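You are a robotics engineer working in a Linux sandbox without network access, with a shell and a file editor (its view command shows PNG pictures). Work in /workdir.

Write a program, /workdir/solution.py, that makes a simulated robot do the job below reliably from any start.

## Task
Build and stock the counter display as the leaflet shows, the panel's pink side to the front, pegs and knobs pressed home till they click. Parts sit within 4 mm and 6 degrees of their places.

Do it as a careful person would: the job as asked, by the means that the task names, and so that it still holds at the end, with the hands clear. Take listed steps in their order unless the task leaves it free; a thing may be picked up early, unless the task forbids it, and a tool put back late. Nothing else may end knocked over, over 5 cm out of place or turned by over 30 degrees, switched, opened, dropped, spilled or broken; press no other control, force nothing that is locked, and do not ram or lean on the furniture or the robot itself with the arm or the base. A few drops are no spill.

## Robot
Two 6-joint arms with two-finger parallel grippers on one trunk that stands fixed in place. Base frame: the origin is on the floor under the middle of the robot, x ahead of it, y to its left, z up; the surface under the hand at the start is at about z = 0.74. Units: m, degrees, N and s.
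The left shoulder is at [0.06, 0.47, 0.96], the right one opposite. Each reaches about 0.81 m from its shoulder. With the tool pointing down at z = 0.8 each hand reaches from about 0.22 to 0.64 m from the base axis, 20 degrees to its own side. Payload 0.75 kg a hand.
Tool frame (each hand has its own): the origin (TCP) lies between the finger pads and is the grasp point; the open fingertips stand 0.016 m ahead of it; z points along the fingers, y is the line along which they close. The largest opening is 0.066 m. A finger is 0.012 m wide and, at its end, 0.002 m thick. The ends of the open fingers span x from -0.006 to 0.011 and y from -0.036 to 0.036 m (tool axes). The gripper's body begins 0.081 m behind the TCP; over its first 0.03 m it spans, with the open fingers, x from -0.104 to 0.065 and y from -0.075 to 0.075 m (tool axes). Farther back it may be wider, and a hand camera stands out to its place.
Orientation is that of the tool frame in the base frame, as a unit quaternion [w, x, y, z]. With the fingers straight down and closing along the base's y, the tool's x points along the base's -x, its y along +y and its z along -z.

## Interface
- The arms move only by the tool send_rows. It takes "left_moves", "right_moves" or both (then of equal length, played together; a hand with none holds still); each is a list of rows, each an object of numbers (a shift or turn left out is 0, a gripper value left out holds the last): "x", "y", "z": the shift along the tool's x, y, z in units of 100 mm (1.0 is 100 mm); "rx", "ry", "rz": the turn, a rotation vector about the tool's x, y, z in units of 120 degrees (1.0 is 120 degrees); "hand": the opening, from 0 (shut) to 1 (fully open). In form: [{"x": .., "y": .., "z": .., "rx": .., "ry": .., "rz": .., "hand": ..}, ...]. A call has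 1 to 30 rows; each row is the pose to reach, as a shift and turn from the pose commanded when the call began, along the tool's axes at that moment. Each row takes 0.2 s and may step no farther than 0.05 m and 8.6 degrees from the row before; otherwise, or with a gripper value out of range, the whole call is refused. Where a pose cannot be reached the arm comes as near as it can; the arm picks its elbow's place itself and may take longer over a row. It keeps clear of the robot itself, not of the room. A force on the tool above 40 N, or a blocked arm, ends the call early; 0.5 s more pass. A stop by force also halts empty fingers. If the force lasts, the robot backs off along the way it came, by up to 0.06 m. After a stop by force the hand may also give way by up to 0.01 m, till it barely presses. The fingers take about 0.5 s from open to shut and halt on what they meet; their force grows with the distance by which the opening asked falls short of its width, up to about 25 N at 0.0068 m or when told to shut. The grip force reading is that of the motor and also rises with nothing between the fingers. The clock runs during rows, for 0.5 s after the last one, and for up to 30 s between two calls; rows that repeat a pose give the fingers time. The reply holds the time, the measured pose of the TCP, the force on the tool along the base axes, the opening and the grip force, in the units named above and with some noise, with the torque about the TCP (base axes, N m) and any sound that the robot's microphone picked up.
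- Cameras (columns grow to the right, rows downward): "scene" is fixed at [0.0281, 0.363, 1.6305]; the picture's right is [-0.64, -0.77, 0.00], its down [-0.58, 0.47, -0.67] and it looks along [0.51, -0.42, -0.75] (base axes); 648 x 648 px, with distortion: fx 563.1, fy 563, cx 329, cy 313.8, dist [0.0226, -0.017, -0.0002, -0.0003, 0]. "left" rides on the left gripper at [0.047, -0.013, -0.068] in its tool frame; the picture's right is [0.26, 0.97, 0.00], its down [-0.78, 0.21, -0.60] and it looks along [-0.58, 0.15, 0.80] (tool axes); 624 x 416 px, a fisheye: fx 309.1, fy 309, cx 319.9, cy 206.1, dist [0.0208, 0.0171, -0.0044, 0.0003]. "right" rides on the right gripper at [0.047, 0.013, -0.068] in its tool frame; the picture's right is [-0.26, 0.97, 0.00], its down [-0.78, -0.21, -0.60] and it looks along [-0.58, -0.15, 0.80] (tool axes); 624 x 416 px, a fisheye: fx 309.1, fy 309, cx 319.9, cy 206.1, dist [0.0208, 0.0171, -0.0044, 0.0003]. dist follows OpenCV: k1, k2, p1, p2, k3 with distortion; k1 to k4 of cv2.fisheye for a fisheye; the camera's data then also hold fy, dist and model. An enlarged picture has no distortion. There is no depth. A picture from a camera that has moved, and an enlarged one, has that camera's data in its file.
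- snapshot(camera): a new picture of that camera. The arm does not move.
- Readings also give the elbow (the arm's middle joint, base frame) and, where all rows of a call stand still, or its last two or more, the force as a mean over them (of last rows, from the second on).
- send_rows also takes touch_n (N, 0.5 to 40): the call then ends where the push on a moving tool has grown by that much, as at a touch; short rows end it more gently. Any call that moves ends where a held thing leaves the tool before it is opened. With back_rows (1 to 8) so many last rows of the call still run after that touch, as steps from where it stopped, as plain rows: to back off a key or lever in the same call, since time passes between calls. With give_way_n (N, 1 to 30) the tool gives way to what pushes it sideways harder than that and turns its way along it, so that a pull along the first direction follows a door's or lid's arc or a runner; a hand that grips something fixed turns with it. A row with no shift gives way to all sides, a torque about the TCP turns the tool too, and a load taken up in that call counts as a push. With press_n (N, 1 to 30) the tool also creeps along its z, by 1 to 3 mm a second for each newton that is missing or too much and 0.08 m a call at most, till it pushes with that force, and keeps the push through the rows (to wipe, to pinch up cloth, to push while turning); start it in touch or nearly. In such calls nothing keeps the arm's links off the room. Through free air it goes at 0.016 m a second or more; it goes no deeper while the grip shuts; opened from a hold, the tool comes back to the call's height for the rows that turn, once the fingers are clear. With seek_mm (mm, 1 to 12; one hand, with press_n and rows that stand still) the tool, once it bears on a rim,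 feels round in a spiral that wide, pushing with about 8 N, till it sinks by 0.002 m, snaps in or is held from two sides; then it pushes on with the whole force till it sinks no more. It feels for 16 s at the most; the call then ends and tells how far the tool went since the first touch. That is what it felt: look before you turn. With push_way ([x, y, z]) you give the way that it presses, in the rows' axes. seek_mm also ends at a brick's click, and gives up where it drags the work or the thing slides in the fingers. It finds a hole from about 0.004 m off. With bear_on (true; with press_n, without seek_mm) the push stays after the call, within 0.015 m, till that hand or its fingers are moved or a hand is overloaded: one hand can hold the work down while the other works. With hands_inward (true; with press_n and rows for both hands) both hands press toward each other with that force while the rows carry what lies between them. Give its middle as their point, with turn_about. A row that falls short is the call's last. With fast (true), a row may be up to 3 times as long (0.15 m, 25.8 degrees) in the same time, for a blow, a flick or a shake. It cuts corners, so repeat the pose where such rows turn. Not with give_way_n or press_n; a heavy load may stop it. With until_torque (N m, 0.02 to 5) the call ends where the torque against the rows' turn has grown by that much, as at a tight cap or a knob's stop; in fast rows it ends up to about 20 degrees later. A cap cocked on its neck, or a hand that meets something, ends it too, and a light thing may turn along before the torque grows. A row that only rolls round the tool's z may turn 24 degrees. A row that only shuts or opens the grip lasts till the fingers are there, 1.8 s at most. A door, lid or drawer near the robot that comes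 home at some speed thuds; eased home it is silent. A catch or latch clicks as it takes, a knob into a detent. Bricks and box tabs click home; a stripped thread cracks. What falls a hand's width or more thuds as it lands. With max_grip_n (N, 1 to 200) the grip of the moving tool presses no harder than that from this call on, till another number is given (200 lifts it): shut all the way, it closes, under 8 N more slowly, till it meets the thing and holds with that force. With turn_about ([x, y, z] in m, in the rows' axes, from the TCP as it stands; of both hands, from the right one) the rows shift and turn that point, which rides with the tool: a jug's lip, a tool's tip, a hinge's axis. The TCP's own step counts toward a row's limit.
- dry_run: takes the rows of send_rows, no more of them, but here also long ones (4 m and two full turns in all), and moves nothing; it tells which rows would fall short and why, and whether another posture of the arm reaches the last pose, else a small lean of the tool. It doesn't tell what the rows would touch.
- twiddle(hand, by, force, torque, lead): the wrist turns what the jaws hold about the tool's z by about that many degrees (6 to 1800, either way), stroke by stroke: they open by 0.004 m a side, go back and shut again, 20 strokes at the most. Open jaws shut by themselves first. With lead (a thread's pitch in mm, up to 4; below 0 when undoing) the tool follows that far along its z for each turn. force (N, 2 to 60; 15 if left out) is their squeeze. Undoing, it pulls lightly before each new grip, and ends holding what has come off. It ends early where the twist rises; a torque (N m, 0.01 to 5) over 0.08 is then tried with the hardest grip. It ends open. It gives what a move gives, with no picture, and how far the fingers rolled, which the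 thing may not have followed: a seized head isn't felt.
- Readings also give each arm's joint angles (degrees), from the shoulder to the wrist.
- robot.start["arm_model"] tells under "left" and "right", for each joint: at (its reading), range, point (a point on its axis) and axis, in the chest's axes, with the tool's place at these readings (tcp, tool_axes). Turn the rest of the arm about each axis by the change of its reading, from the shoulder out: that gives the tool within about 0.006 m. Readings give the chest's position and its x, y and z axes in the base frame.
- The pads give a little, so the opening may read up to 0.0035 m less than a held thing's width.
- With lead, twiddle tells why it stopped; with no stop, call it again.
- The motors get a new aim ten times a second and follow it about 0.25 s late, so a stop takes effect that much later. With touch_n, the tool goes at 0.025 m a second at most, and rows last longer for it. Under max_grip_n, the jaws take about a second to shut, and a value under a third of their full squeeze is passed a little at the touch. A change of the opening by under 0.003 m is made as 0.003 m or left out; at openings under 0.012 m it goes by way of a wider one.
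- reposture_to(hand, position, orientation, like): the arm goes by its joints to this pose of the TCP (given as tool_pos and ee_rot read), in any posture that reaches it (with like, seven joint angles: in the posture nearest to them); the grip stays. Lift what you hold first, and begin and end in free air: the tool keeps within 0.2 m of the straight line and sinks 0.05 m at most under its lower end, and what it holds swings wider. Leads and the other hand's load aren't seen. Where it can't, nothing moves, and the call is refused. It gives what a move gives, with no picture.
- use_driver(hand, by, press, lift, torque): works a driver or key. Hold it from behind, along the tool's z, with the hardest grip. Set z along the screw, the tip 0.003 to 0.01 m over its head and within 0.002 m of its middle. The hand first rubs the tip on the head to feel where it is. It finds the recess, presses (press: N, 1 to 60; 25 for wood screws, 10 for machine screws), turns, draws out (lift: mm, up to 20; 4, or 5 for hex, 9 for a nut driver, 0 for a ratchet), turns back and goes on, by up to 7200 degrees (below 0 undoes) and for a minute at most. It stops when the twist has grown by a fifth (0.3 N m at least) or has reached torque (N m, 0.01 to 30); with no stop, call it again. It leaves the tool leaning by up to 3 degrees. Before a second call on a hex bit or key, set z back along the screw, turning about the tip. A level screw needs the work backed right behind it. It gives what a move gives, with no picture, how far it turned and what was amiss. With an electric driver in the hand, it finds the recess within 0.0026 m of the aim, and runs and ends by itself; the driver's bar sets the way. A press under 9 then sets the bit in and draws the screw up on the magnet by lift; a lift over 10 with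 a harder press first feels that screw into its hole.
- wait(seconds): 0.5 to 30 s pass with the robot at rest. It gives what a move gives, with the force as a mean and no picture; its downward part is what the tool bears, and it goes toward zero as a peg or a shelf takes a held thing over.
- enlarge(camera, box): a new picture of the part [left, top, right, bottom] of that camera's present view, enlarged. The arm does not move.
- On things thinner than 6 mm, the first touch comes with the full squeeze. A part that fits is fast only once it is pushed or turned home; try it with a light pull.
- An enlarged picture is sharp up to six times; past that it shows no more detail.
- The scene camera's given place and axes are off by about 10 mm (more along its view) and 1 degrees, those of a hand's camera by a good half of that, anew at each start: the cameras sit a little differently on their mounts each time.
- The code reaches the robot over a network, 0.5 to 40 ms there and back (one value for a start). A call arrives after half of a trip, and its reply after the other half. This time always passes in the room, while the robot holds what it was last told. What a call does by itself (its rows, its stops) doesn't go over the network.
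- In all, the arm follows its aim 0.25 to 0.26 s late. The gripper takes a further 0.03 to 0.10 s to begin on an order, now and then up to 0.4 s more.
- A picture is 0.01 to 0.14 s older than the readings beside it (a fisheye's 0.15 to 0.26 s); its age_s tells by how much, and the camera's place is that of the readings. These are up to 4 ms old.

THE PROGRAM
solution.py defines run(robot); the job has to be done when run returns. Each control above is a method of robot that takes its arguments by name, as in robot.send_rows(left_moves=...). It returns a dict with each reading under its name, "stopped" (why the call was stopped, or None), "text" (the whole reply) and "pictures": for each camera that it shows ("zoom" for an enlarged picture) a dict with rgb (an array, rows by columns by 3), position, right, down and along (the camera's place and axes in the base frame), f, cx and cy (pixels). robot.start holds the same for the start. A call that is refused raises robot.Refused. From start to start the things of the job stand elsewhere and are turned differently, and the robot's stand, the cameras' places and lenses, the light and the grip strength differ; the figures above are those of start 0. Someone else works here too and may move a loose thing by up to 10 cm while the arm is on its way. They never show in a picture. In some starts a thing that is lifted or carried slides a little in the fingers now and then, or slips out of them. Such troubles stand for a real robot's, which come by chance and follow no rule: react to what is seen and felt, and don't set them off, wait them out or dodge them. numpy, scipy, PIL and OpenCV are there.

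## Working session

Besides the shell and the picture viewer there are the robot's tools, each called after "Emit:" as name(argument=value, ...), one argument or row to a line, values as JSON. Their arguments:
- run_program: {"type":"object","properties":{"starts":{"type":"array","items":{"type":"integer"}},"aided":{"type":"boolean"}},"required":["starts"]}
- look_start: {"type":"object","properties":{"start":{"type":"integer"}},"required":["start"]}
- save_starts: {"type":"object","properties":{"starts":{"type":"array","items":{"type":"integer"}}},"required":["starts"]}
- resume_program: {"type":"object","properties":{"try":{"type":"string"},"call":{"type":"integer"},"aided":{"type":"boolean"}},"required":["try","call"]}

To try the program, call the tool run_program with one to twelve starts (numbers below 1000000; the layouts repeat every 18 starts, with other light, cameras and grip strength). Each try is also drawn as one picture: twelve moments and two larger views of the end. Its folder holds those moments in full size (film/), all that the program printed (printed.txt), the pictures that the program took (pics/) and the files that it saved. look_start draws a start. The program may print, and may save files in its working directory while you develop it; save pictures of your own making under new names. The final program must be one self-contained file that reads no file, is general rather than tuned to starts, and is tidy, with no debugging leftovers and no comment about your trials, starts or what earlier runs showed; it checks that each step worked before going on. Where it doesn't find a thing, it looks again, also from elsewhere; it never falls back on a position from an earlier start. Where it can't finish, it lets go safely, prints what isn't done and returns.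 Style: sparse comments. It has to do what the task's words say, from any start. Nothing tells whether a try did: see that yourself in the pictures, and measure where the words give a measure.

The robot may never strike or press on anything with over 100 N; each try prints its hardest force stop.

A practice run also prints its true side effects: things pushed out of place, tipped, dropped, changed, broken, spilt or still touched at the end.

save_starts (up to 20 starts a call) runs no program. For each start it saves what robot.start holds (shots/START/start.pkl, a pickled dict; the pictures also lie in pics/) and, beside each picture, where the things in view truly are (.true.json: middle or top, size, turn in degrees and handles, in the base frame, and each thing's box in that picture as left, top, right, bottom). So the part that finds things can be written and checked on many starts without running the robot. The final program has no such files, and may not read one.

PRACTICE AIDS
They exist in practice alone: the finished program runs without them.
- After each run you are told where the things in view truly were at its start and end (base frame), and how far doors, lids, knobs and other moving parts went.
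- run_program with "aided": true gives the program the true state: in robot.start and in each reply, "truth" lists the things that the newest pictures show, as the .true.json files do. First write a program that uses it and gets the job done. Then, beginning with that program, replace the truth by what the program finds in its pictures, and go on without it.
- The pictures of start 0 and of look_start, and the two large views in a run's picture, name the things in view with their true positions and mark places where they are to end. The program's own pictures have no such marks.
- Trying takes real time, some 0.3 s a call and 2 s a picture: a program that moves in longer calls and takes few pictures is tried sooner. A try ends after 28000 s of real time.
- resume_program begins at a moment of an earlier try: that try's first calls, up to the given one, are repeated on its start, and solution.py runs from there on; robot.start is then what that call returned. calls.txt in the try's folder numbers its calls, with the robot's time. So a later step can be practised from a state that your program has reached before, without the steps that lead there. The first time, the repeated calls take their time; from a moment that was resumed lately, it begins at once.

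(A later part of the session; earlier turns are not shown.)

```bash
cd /workdir; wc -l src/* dev/*.py; cat src/01_math.py src/02_parts.py
```

```text
   275 src/01_math.py
   115 src/02_parts.py
   223 src/03_vision.py
    91 src/04_belief.py
   157 src/05_arm.py
   248 src/06_motion.py
   205 src/07_looking.py
   208 src/08_finding.py
   160 src/09_handling.py
   228 src/10_base.py
   218 src/11_mating.py
   186 src/12_build.py
    11 dev/an0.py
    31 dev/an1.py
    11 dev/an2.py
    30 dev/an3.py
    13 dev/an4.py
    38 dev/c1.py
     9 dev/d1.py
    18 dev/d2.py
    17 dev/d3.py
    21 dev/d4.py
    16 dev/d5.py
    21 dev/d6.py
    17 dev/d7.py
    17 dev/d8.py
    25 dev/d9.py
    27 dev/dry.py
     9 dev/e1.py
    11 dev/ed.py
    38 dev/f1.py
    45 dev/f2.py
    30 dev/f3.py
    15 dev/h1.py
    14 dev/h2.py
    93 dev/harness.py
   123 dev/k0.py
    12 dev/kn.py
    79 dev/lib.py
    22 dev/log.py
    60 dev/m0.py
    31 dev/m1.py
    18 dev/m2.py
    10 dev/m3.py
    15 dev/m4.py
    17 dev/off.py
    30 dev/p1.py
    13 dev/r1.py
     5 dev/r2.py
     3 dev/r3.py
    17 dev/r4.py
     4 dev/r5.py
    39 dev/s1.py
     7 dev/t1.py
    31 dev/t2.py
     9 dev/t3.py
     6 dev/t4.py
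    12 dev/t5.py
    11 dev/t6.py
    11 dev/t7.py
  3476 total
"""Builds and stocks the counter display with two arms, guided by its own pictures."""
import contextlib
import copy
import functools
import itertools

import cv2
import numpy as np
from scipy.spatial import ConvexHull
from scipy.spatial.distance import cdist
from scipy.spatial.transform import Rotation

MM = 1e-3
DEG = np.pi / 180
X, Y, Z = np.eye(3)
TABLE = 0.74
RNG = np.random.default_rng(0)


class Trouble(Exception):
    """A step that did not work."""


# ---------------------------------------------------------------- geometry

def unit(v):
    v = np.asarray(v, float)
    return v / np.maximum(np.linalg.norm(v, axis=-1, keepdims=True), 1e-12)


def norm(v):
    return np.linalg.norm(v, axis=-1)


def rot(vector):
    return Rotation.from_rotvec(vector).as_matrix()


def rotvec(matrix):
    return Rotation.from_matrix(matrix).as_rotvec()


def pose(position=(0, 0, 0), rotation=np.eye(3)):
    m = np.zeros(np.broadcast_shapes(np.shape(position)[:-1], np.shape(rotation)[:-2]) + (4, 4))
    m[..., :3, :3], m[..., :3, 3], m[..., 3, 3] = rotation, position, 1
    return m


def turn(vector):
    return pose(rotation=rot(vector))


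def spin(axis, angles):
    """Rotation matrices about one of the coordinate axes."""
    i, j = (axis + 1) % 3, (axis + 2) % 3
    m = np.zeros(np.shape(angles) + (3, 3))
    m[..., axis, axis] = 1
    m[..., i, i] = m[..., j, j] = np.cos(angles)
    m[..., j, i], m[..., i, j] = np.sin(angles), -np.sin(angles)
    return m


def inv(m):
    back = np.swapaxes(m[..., :3, :3], -1, -2)
    return pose(-(back @ m[..., :3, 3:])[..., 0], back)


def apply(m, points):
    if np.ndim(points) == 1:
        return m[..., :3, :3] @ np.asarray(points) + m[..., :3, 3]
    return np.asarray(points) @ np.swapaxes(m[..., :3, :3], -1, -2) + m[..., None, :3, 3]


def nudge(twist):
    return pose(twist[:3], rot(twist[3:]))


def offset(a, b):
    """The shift and turn, in a's axes, that lead from pose a to pose b."""
    d = inv(a) @ b
    return np.r_[d[:3, 3], rotvec(d[:3, :3])]


def shifted(m, shift):
    return pose(shift) @ m


def adjoint(m):
    """Carries a twist from the frame m to the frame in which m is given."""
    r = m[:3, :3]
    return np.block([[r, np.cross(m[:3, 3], r.T).T], [np.zeros((3, 3)), r]])


def frame(position, z, y):
    z = unit(z)
    y = unit(y - z * (y * z).sum(-1, keepdims=True))
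    return pose(position, np.stack(np.broadcast_arrays(np.cross(y, z), y, z), -1))


def between(a, b, shares):
    """Poses on the straight way from a to b."""
    shares = np.asarray(shares, float)[:, None]
    return pose(a[:3, 3] + shares * (b - a)[:3, 3], a[:3, :3] @ rot(shares * offset(a, b)[3:]))


def alignment(a, b):
    """The smallest rotation that takes direction a to direction b."""
    return rot(unit(np.cross(a, b) + 1e-9 * np.cross(a, (0.3, 0.5, 0.8))) * angle_between(a, b))


def grid(*axes):
    return np.stack(np.meshgrid(*axes, indexing="ij"), -1).reshape(-1, len(axes))


def variances(shift, twist):
    """A covariance from spreads in mm and degrees."""
    return np.diag(np.r_[np.ones(3) * shift * MM, np.ones(3) * twist * DEG] ** 2)


def heading(angle):
    return np.stack([np.cos(angle), np.sin(angle), np.zeros(np.shape(angle))], -1)


def bearing(v):
    return np.arctan2(v[..., 1], v[..., 0])


def wrap(angle):
    return (angle + np.pi) % (2 * np.pi) - np.pi


def angle_between(a, b):
    return np.arccos(np.clip((unit(a) * unit(b)).sum(-1), -1, 1))


def aim(position, azimuth, tilt, roll=0.0):
    """A tool pose that points down, leaned by tilt towards azimuth and rolled about itself."""
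    return pose(position, spin(2, azimuth) @ spin(1, np.pi - tilt) @ spin(2, roll))


# ---------------------------------------------------------------- shapes

class Solid:
    """A convex piece, kept as half spaces."""

    def __init__(self, corners):
        self.corners = np.asarray(corners, float)
        planes = ConvexHull(self.corners).equations
        self.planes = planes[np.unique(planes.round(6), axis=0, return_index=True)[1]]
        self.centre = (self.corners.min(0) + self.corners.max(0)) / 2
        self.radius = norm(self.corners - self.centre).max()

    def distance(self, points):
        return (points @ self.planes[:, :3].T + self.planes[:, 3]).max(-1)

    def blocks(self, points, eye):
        """Whether the piece lies between each point and the eye."""
        way = eye - points
        along = np.clip(((self.centre - points) * way).sum(1) / (way * way).sum(1), 0, 1)
        near = norm(points + along[:, None] * way - self.centre) < self.radius
        height = points[near] @ self.planes[:, :3].T + self.planes[:, 3]
        slope = way[near] @ self.planes[:, :3].T
        t = -height / np.where(abs(slope) < 1e-12, 1e-12, slope)
        enter = np.where(slope <= -1e-12, t, 0).max(1, initial=0)
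        leave = np.where(slope > -1e-12, t, 1).min(1, initial=1)
        near[near] = enter < leave
        return near


class Shape:
    """A part's solids, and the edges and round outlines by which a picture shows it. Sizes in mm."""

    def __init__(self, colour, spacing=1.0, roughness=0.12):
        self.colour, self.spacing, self.roughness = colour, spacing * MM, roughness * MM
        self.solids, self.rods, self.creases = [], [], []
        self.marks = np.zeros((0, 4, 3))  # point, tangent and the normals of the two faces
        self.groups = np.zeros(0, int)

    def _add(self, marks):
        self.marks = np.concatenate([self.marks, marks])
        self.groups = np.r_[self.groups, np.full(len(marks), self.groups.max(initial=-1) + 1)]
        return self

    def edge(self, a, b, first, second):
        a, b = np.array(a) * MM, np.array(b) * MM
        n = max(2, int(norm(b - a) / self.spacing))
        return self._add(np.array([[a + (b - a) * (i + 0.5) / n, unit(b - a), unit(first), unit(second)]
                                   for i in range(n)]))

    def block(self, corners, edges=True):
        solid = Solid(np.array(corners) * MM)
        self.solids.append(solid)
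        on = abs(solid.corners @ solid.planes[:, :3].T + solid.planes[:, 3]) < 1e-7
        for i, j in itertools.combinations(range(len(solid.planes)), 2):
            ends = solid.corners[on[:, i] & on[:, j]] / MM
            if edges and len(ends) == 2:
                self.edge(*ends, solid.planes[i, :3], solid.planes[j, :3])
        return self

    def box(self, xs, ys, zs, edges=True):
        return self.block(list(itertools.product(xs, ys, zs)), edges)

    def arcs(self, radius, z, first, second):
        """Marks on a circle round the z axis; the faces' normals are given by their radial and axial parts."""
        spokes = ring_of(Z, max(16, int(2 * np.pi * radius * MM / self.spacing)))
        marks = [(radius * spokes + z * Z) * MM, np.cross(Z, spokes)] + [unit(a * spokes + b * Z) for a, b in (first, second)]
        return np.array_split(np.stack(marks, 1), 4)

    def hole(self, centre, face, radius, chamfer=0.0):
        """The rim of a round hole in a face."""
        turned = alignment(Z, face)
        for marks in self.arcs(radius, 0, (-chamfer, 1), (-1, 0)):
            self._add(marks @ turned.T + np.outer((1, 0, 0, 0), centre) * MM)
        return self

    def lathe(self, *profile, sharp=()):
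        """A convex piece turned round the z axis, from (radius, z) points that rise. Only the sharp ones of
        them show as edges where they aren't on the outline."""
        profile = np.array(profile, float)
        self.solids.append(Solid([(r * s + z * Z) * MM for r, z in profile for s in ring_of(Z, 12)]))
        self.rods += [np.r_[a, b] * MM for a, b in zip(profile, profile[1:])]
        normals = [(0, -1), *np.diff(profile, axis=0)[:, ::-1] * [1, -1], (0, 1)]
        for k, (radius, z) in enumerate(profile):
            for marks in self.arcs(radius, z, normals[k], normals[k + 1]) if radius else ():
                self._add(marks) if k in sharp else self.creases.append(marks)
        return self

    def distance(self, points):
        return np.min([s.distance(points) for s in self.solids], axis=0)

    def radius(self):
        return max(solid.radius for solid in self.solids)

    def beads(self):
        """Small spheres (x, y, z, radius) that stand in for the shape while it is carried."""
        beads = []
        for solid in self.solids:
            on = abs(solid.corners @ solid.planes[:, :3].T + solid.planes[:, 3]) < 1e-7
            for i, j in itertools.combinations(range(len(on)), 2):
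                a, b = solid.corners[[i, j]]
                if (on[i] & on[j]).sum() > 1:
                    beads += [np.r_[c, 0] for c in np.linspace(a, b, int(norm(b - a) / 0.012) + 2)]
        beads = np.array(beads)
        return beads[np.unique((beads / 0.004).round(), axis=0, return_index=True)[1]]

    def joined(self):
        """Drops the edges that lie in a joint between two pieces; holes are added after this."""
        point, _, first, second = self.marks.transpose(1, 0, 2)
        keep = (self.distance(point + 2e-4 * (first - 0.3 * second)) > 0) & \
               (self.distance(point + 2e-4 * (second - 0.3 * first)) > 0)
        self.marks, self.groups = self.marks[keep], self.groups[keep]
        return self

    def outline(self, eye):
        """Edge marks and their groups as seen from eye, round outlines included."""
        extra = [marks[((marks[:, 2:] * (eye - marks[:, :1])).sum(-1) > 0).sum(1) == 1] for marks in self.creases]
        for r0, z0, r1, z1 in self.rods:
            taper = (r0 - r1) / (z1 - z0)
            cosine = (r0 - (eye[2] - z0) * taper) / max(norm(eye[:2]), 1e-9)
            for side in (-1, 1) if abs(cosine) < 0.95 else ():
                spoke = heading(bearing(eye) + side * np.arccos(cosine))
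                a, b = r0 * spoke + z0 * Z, r1 * spoke + z1 * Z
                n = max(2, int(norm(b - a) / self.spacing))
                normal, lean = unit(spoke + taper * Z), 1e-3 * unit(eye - a)
                extra.append(np.array([[a + (b - a) * (i + 0.5) / n, unit(b - a), normal + lean, normal - lean]
                                       for i in range(n)]))
        groups = [np.full(len(marks), 1000 + k) for k, marks in enumerate(extra)]
        return np.concatenate([self.marks] + extra), np.concatenate([self.groups] + groups)


def ring_of(axis, n):
    a = unit(np.cross(axis, X if abs(axis[0]) < 0.8 else Y))
    angles = (np.arange(n) * 2 * np.pi / n)[:, None]
    return a * np.cos(angles) + np.cross(axis, a) * np.sin(angles)


# ---------------------------------------------------------------- the parts (mm)

BASE_HEIGHT, SOCKET_U, SOCKET_V = 34.0, 142.0, 48.0
WELLS, WELL_V, WELL_DEPTH = (-75.0, 0.0, 75.0), -40.0, 12.0
POST_HEIGHT, TENON_X, TENON_LENGTH = 185.0, 4.0, 26.0
PANEL_HEIGHT, HEADER_HEIGHT = 132.0, 50.0
HOLES, HOLE_DROP = (-96.0, -32.0, 32.0, 96.0), 16.5
CARD_HOLE, CARD_OUT = 14.5, 24.0
STUB, TUB_HEIGHT = 7.7, 42.0
KNOB_FLAT = 12.5


def ball(radius, z, angle):
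    return [(round(radius * np.sin(a), 3), z - radius * np.cos(a)) for a in np.arange(0, angle + 1, 18) * DEG]


def base_shape():
    """x runs along the base, y to its rear; the origin is the middle of its top."""
    shape = Shape("white", 2.0).box((-165, 165), (-75, 75), (-BASE_HEIGHT, 0))
    for u in (-SOCKET_U, SOCKET_U):
        for a, b in ((X, Y), (Y, -X), (-X, -Y), (-Y, X)):
            middle = np.array([u, SOCKET_V, 0]) + 8.2 * a
            shape.edge(middle - 8.0 * b, middle + 8.0 * b, Z, -a)
    for u in WELLS:
        shape.hole((u, WELL_V, 0), Z, 22.2)
    return shape


def post_shape():
    """x is the way the groove opens; the origin is the foot of the dowel."""
    foot = -POST_HEIGHT
    shape = Shape("wood", 1.5).box((-8, 8), (-11, 11), (foot, 0))
    for s in (-1, 1):
        shape.block([(x, s * y, z) for x in (8, 15.9) for y, z in ((11, 0), (4.6, 0), (3, -3.7), (3, foot), (11, foot))])
    shape.block([(TENON_X + a * half, b * half, foot - drop) for a, b in grid((-1, 1), (-1, 1))
                 for half, drop in ((8, 0), (8, TENON_LENGTH - 3), (6.5, TENON_LENGTH))])
    return shape.joined().lathe((2.8, 0), (2.8, 8), (1.55, 10), sharp=(2,))


def panel_shape():
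    """x runs along the panel, y to its rear; the origin is the middle of its top edge."""
    shape = Shape("pink", 1.5).box((-136.5, 136.5), (-2.5, 2.5), (-PANEL_HEIGHT, 0))
    for u in HOLES:
        shape.hole((u, -2.5, -HOLE_DROP), -Y, 3.3)
    return shape


def header_shape():
    return Shape("white", 2.0).box((-136.5, 136.5), (-2.5, 2.5), (-HEADER_HEIGHT, 0))


def peg_shape():
    """z runs towards the stub; the origin is the face of the collar that meets the panel."""
    shape = Shape("steel", 0.7).lathe((9.5, -3), (9.5, 0), sharp=(0, 1)).lathe((4.75, -43), (4.75, -3))
    return shape.lathe((3.8, 0), (3.8, 4.5)).lathe(*ball(5.8, -46.5, 126))


def card_shape(colour):
    """y runs to the card's back; the origin is the middle of its hole."""
    shape = Shape(colour, 1.0).box((-24, 24), (-1, 1), (CARD_HOLE - 82, CARD_HOLE))
    shape.box((-28, 28), (-5, 5), (CARD_HOLE - 72, CARD_HOLE - 42), edges=False).joined()
    return shape.hole((0, -1, 0), -Y, 7.5).hole((0, 1, 0), Y, 7.5)


def knob_shape():
    """Nearly a ball; the origin is its middle, and the hole opens towards -z."""
    return Shape("pink", 1.5, 0.8).lathe(*ball(13.2, 0, 180))


def tub_shape(colour):
    """The origin is the middle of the lid's top."""
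    shape = Shape(colour, 1.0).lathe((21, -9), (21, 0), sharp=(0, 1))
    shape.solids.append(Solid([(z * Z + 20 * s) * MM for z in (-42, -9) for s in ring_of(Z, 12)]))
    return shape


def rack_shape(half_length, half_width, height):
    """A block that is screwed down by a tab at each end."""
    shape = Shape("wood").box((-half_length, half_length), (-half_width, half_width), (0, height), False)
    return shape.box((-half_length - 24, half_length + 24), (-11, 11), (0, 6), False)


def fingers_shape(width):
    """The fingers' outline as the hand's own camera sees it, in the tool frame."""
    shape = Shape("finger", 0.8)
    corners = np.array([(13.5, 12.0, -8), (8.7, 1.5, 16), (8.7, 0, 16), (-1.1, -0.15, 15.65), (-11.8, 2.8, -14)])
    front, back, inner, outer = (1, 0, 0.35), (-1, 0, 0.33), (0, -1, -0.08), (0, 1, 0.3)
    for side in (-1, 1):
        flip = np.array([1, side, 1])
        line = (corners + Y * width / MM / 2) * flip
        for i, (first, second) in enumerate(((front, outer), (front, Z), (inner, Z), (inner, back))):
            shape.edge(line[i], line[i + 1], flip * first, flip * second)
    return shape


def finger_beads():
    """Spheres that fill one finger, whose tip's inner face lies at y = 0."""
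    beads = []
    for z in (15, 12, 8.5, 4, -1.5, -8, -16, -26, -38, -50, -64):
        left, right = np.interp(z, (-64, -52, -14, 16), (-22, -29, -11.8, -1.1)), np.interp(z, (-64, -52, -35, 16), (22, 33, 21, 8.7))
        inner, outer = 0.094 * (16 - z), np.interp(z, (-64, -40, -8, 16), (28, 24, 12, 1.5))
        radius = (outer - inner) / 2
        count = int((right - left) / max(1.6 * radius, 3.5)) + 1
        beads += [(x, inner + radius, z, radius) for x in np.linspace(left + radius, right - radius, count)]
    return np.array(beads) * MM


def palm_beads(side):
    """Spheres that fill the gripper's body, both cameras and the wrist."""
    beads = [(x, y, -84, 15) for x in (-8, 5) for y in np.linspace(-64, 64, 9)]
    beads += [(x, 0, -110, 27) for x in (-18, 0)] + [(-52, 0, -122, 17), (26, 0, -94, 14)]
    beads += [(x, y, z, 15) for x, z in ((-72, -123), (-78, -108), (-93, -115), (-94, -105)) for y in (-10, 10)]
    beads += [(55, -15 * side, -77, 13), (38, -10 * side, -84, 9), (0, 0, -150, 40), (0, 0, -195, 36)]
    return np.array(beads) * MM
```

```bash
cd /workdir; cat src/04_belief.py src/05_arm.py
```

```text
# ---------------------------------------------------------------- what is believed

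class Belief:
    """One Gaussian over small corrections to every uncertain pose and joint."""

    def __init__(self, size=216):
        self.cov = np.zeros((size, size))
        self.members = []

    def enrol(self, member, count):
        first = self.members[-1].slot.stop if self.members else 0
        self.members.append(member)
        return slice(first, first + count)

    def reset(self, slot, cov):
        self.cov[slot], self.cov[:, slot] = 0, 0
        self.cov[slot, slot] = cov

    def rewrite(self, slot, rows):
        self.cov[slot] = rows @ self.cov
        self.cov[:, slot] = self.cov @ rows.T

    def learn(self, rows, info, pull, floor):
        shared = self.cov @ rows.T
        gain = shared @ np.linalg.inv(np.eye(len(rows)) + info @ (rows @ shared + floor))
        self.cov -= gain @ info @ shared.T
        self.cov = (self.cov + self.cov.T) / 2
        step = gain @ pull
        for member in self.members:
            member.correct(step[member.slot])

    def save(self):
        return self.cov.copy(), [(member, dict(vars(member))) for member in self.members]

    def restore(self, saved):
        self.cov = saved[0].copy()
        for member, state in saved[1]:
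            vars(member).update(state)


class Body:
    """An uncertain pose, given in the room or in another body."""

    def __init__(self, belief, name, shape=None):
        self.belief, self.name, self.shape = belief, name, shape
        self.slot = belief.enrol(self, 6)
        self.parent, self.local, self.known = None, np.eye(4), False
        self.beads = shape.beads() if shape else None

    @property
    def pose(self):
        return self.parent.pose @ self.local if self.parent else self.local

    @property
    def position(self):
        return self.pose[:3, 3]

    def correct(self, step):
        if step.any():
            self.local = self.local @ nudge(step)

    def slope(self):
        """How this body's twist in the room follows the belief's corrections."""
        rows = self.parent.slope() if self.parent else np.zeros((6, len(self.belief.cov)))
        rows[:, self.slot] += adjoint(self.pose)
        return rows

    def slope_from(self, other):
        return adjoint(inv(self.pose)) @ (self.slope() - (other.slope() if other else 0))

    def put(self, place, cov, parent=None, about=None):
        """Starts afresh at a pose in the room; cov is given in the frame `about`."""
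        self.parent, self.known = parent, True
        self.local = inv(parent.pose) @ place if parent else place
        self.belief.reset(self.slot, 0)
        self.loosen(cov, about)

    def loosen(self, cov, about=None):
        carry = np.eye(6) if about is None else adjoint(inv(self.pose) @ about)
        self.belief.cov[self.slot, self.slot] += carry @ cov @ carry.T

    def attach(self, parent):
        place = self.pose
        self.belief.rewrite(self.slot, self.slope_from(parent))
        self.parent, self.local = parent, inv(parent.pose) @ place if parent else place

    def doubt(self, other, point=(0, 0, 0)):
        """The covariance of a point of this body against another body, in the room's axes."""
        rows = self.pose[:3, :3] @ (adjoint(inv(pose(point))) @ self.slope_from(other))[:3]
        return rows @ self.belief.cov @ rows.T

# ---------------------------------------------------------------- an arm

UPPER, FOREARM, HAND = np.array([0.05955, 0, 0.3]), 0.3, 0.2
LIMITS = np.array([[-170, -100, 12, -165, 10, -170], [170, 68, 170, 165, 122, 170]]) * DEG
SAG = np.array([0, 1.44, 0.7, 5, 3.2, 5]) * DEG
FRICTION = np.array([0.13, 0.47, 0.35, 0.15, 0.2, 0.18]) * DEG
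LOAD_FRICTION = np.array([0, 0.66, 0.1, 0, 0, 0]) * DEG
STIFFNESS = np.array([200, 200, 400, 56, 88, 56])
WANDER = variances(0.5, 0.12)
OPENING = 0.066
FINGER = finger_beads()


def leeway(q):
    """How far joints are from their limits, and from folding the gripper against the forearm."""
    folded = np.maximum(103 * DEG - q[..., 4], 100 * DEG - abs(q[..., 5]))
    return np.minimum(np.minimum(q - LIMITS[0], LIMITS[1] - q).min(-1), folded)


class Arm:
    """Kinematics and their errors. Joint angles are the motors' own unless they are called true."""

    def __init__(self, belief, side, start):
        self.belief, self.side, self.sign = belief, side, 1 if side == "left" else -1
        self.mirror = np.array([self.sign, 1, 1, self.sign, 1, self.sign])
        self.shoulder = np.add(start["arm_model"][side]["point"][1], start["chest position"])
        self.slot = belief.enrol(self, 15)
        self.errors = np.zeros(15)  # each joint's offset, its give under weight, and the shoulder's shift
        belief.reset(self.slot, np.diag(np.r_[np.array([0.9, 0.4, 0.4, 3, 1.5, 3, 0, 0.3, 0.5, 4, 4, 4]) * DEG,
                                              [5 * MM] * 3] ** 2))
        self.palm = palm_beads(self.sign)
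        self.load, self.held_width, self.opening, self.way_out = None, 0.0, OPENING, None
        self.read(start)
        self.command = self.flange(self.joints)
        self.drift, self.stick = np.zeros(6), np.zeros(6)  # what is learnt of the joints' sag and friction
        self.calls = np.inf  # since the commanded pose was last known for sure
        self.tool, self.camera = Body(belief, side + " tool"), Body(belief, side)
        self.tool.put(self.pose, WANDER, self)
        self.mount = inv(self.command) @ camera_pose(start["pictures"][side])
        self.camera.put(self.tool.pose @ self.mount, variances(np.array([3.2, 3.2, 6.5]), 0.35), self.tool)

    def read(self, reply):
        w, x, y, z = reply[self.side + "_ee_rot"]
        reading = pose(reply[self.side + "_tool_pos"], Rotation.from_quat([x, y, z, w]).as_matrix())
        angles = np.delete(reply[self.side + "_joint angles"], 2) * DEG * self.mirror
        reading[:3, :3] = between(reading, self.flange(angles), [0.4])[0, :3, :3]
        self.joints = self.refine(angles, reading)
        self.width = reply[self.side + "_grip_width"]
        self.force = np.array(reply.get(self.side + "_mean force", reply[self.side + "_wrist_force"]))

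    def refine(self, joints, reading):
        """The joints near the given ones that lead to a pose that was read."""
        for _ in range(2):
            now = self.flange(joints)
            miss = np.r_[(reading - now)[:3, 3], rotvec(reading[:3, :3] @ now[:3, :3].T)]
            slope = self.jacobian(joints)
            joints = joints + np.linalg.solve(slope.T @ slope + 1e-5 * np.eye(6), slope.T @ miss)
        return joints

    def chain(self, q):
        """The points and directions of the six axes, and the tool's pose."""
        r1 = spin(2, -q[..., 0])
        r2 = r1 @ spin(1, q[..., 1])
        r3 = r2 @ spin(1, q[..., 2])
        r5 = r3 @ spin(2, -q[..., 3]) @ spin(1, q[..., 4])
        elbow = self.shoulder + r2 @ UPPER
        wrist = elbow + FOREARM * r3[..., 2]
        shoulder = np.broadcast_to(self.shoulder, elbow.shape)
        points = np.stack([shoulder, shoulder, elbow, wrist, wrist, wrist], -2)
        axes = np.stack([-r1[..., 2], r1[..., 1], r1[..., 1], -r3[..., 2], r5[..., 1], -r5[..., 2]], -2)
        return points, axes, pose(wrist + HAND * r5[..., 2], r5 @ spin(2, -q[..., 5]))

    def flange(self, q):
        return self.chain(q)[2]

    def jacobian(self, q, point=None):
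        points, axes, tool = self.chain(q)
        return np.vstack([np.cross(axes, (tool[:3, 3] if point is None else point) - points).T, axes.T])

    def weight(self, q):
        """The torque of the arm's own weight about each joint, in a measure of its own."""
        points, axes, tool = self.chain(q)
        masses = (points[..., 2, :], 1.0, 2), (points[..., 3, :], 0.7, 5), (apply(tool, (-0.012, 0, -0.12)), 1.0, 6)
        return sum(mass * (np.arange(6) < n) * (axes * np.cross(at[..., None, :] - points, -Z)).sum(-1)
                   for at, mass, n in masses)

    def true(self, q):
        return q + self.errors[:6] + self.errors[6:12] * self.weight(q)

    @property
    def pose(self):
        return shifted(self.flange(self.true(self.joints)), self.errors[12:])

    def slope(self):
        rows = np.zeros((6, len(self.belief.cov)))
        turns = self.jacobian(self.true(self.joints), -self.errors[12:])
        rows[:, self.slot] = np.hstack([turns, turns * self.weight(self.joints), np.eye(6, 3)])
        return rows

    def correct(self, step):
        self.errors = self.errors + step

    def wander(self, since):
        """Lets the part of the tool's error that no joint explains change with the way gone."""
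        keep = np.exp(-abs(self.joints - since).sum() / 1.2)
        self.belief.rewrite(self.tool.slot, keep * np.eye(len(self.belief.cov))[self.tool.slot])
        self.tool.local = nudge(keep * offset(np.eye(4), self.tool.local))
        self.tool.loosen((1 - keep ** 2) * WANDER)

    def tool_at(self, q):
        return shifted(self.flange(self.true(q)), self.errors[12:]) @ self.tool.local

    def solve(self, goal):
        """The joints that bring the tool to its true poses, and the slack (reachable if positive)."""
        goal = goal @ inv(self.tool.local)
        way = goal[..., :3, 3] - HAND * goal[..., :3, 2] - self.shoulder - self.errors[12:]
        upper, crank, span = norm(UPPER), np.arctan2(UPPER[0], UPPER[2]), norm(way)
        bend = np.arccos(np.clip((span ** 2 - upper ** 2 - FOREARM ** 2) / (2 * upper * FOREARM), -1, 1))
        q1, q3 = -bearing(way), bend + crank
        q2 = np.arctan2(norm(way[..., :2]), way[..., 2]) - crank \
            - np.arctan2(FOREARM * np.sin(bend), upper + FOREARM * np.cos(bend))
        r = spin(1, -q2 - q3) @ spin(2, q1) @ goal[..., :3, :3]
        true = np.stack([q1, q2, q3, -bearing(r[..., :2, 2]), np.arccos(np.clip(r[..., 2, 2], -1, 1)),
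                         -np.arctan2(r[..., 2, 1], -r[..., 2, 0])], -1)
        q = 2 * true - self.true(true)
        return q, np.minimum(leeway(q), (upper + FOREARM - 0.002 - span) / 0.06)

    def play(self, q):
        return FRICTION + self.stick + LOAD_FRICTION * abs(self.weight(q))

    def rest(self, q):
        """The command under which the joints stay at q without leaning on their friction."""
        return q - SAG * self.weight(q) + self.drift

    def give(self, q, force):
        """What the command has to add for the tool to push with a force, and a torque if one follows it."""
        return self.jacobian(q)[:len(force)].T @ force / STIFFNESS

    def hand_beads(self, width):
        finger = FINGER + [0, width / 2, 0, 0]
        return np.vstack([finger, finger * [1, -1, 1, 1], self.palm])

    def beads(self, q, width=None, load=None):
        """Centres and radii of spheres that fill the arm and, if given, spheres that ride on the tool."""
        points, _, tool = self.chain(self.true(q))
        hand = self.hand_beads(self.width if width is None else width)
        hand = hand if load is None else np.vstack([hand, load])
        shoulder, elbow, wrist = (points[..., k:k + 1, :] for k in (1, 2, 3))
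        links = [shoulder + np.linspace(0, 1, 5)[:, None] * (elbow - shoulder),
                 elbow + np.linspace(0.12, 0.9, 8)[:, None] * (wrist - elbow)]
        centres = np.concatenate(links + [apply(tool @ self.tool.local, hand[:, :3])], -2)
        return centres + self.errors[12:], np.r_[0.07, 0.06, 0.06, 0.065, 0.05, [0.038] * 8, hand[:, 3]]

    def load_beads(self):
        if self.load:
            return np.column_stack([apply(self.load.local, self.load.beads[:, :3]), self.load.beads[:, 3]])
```

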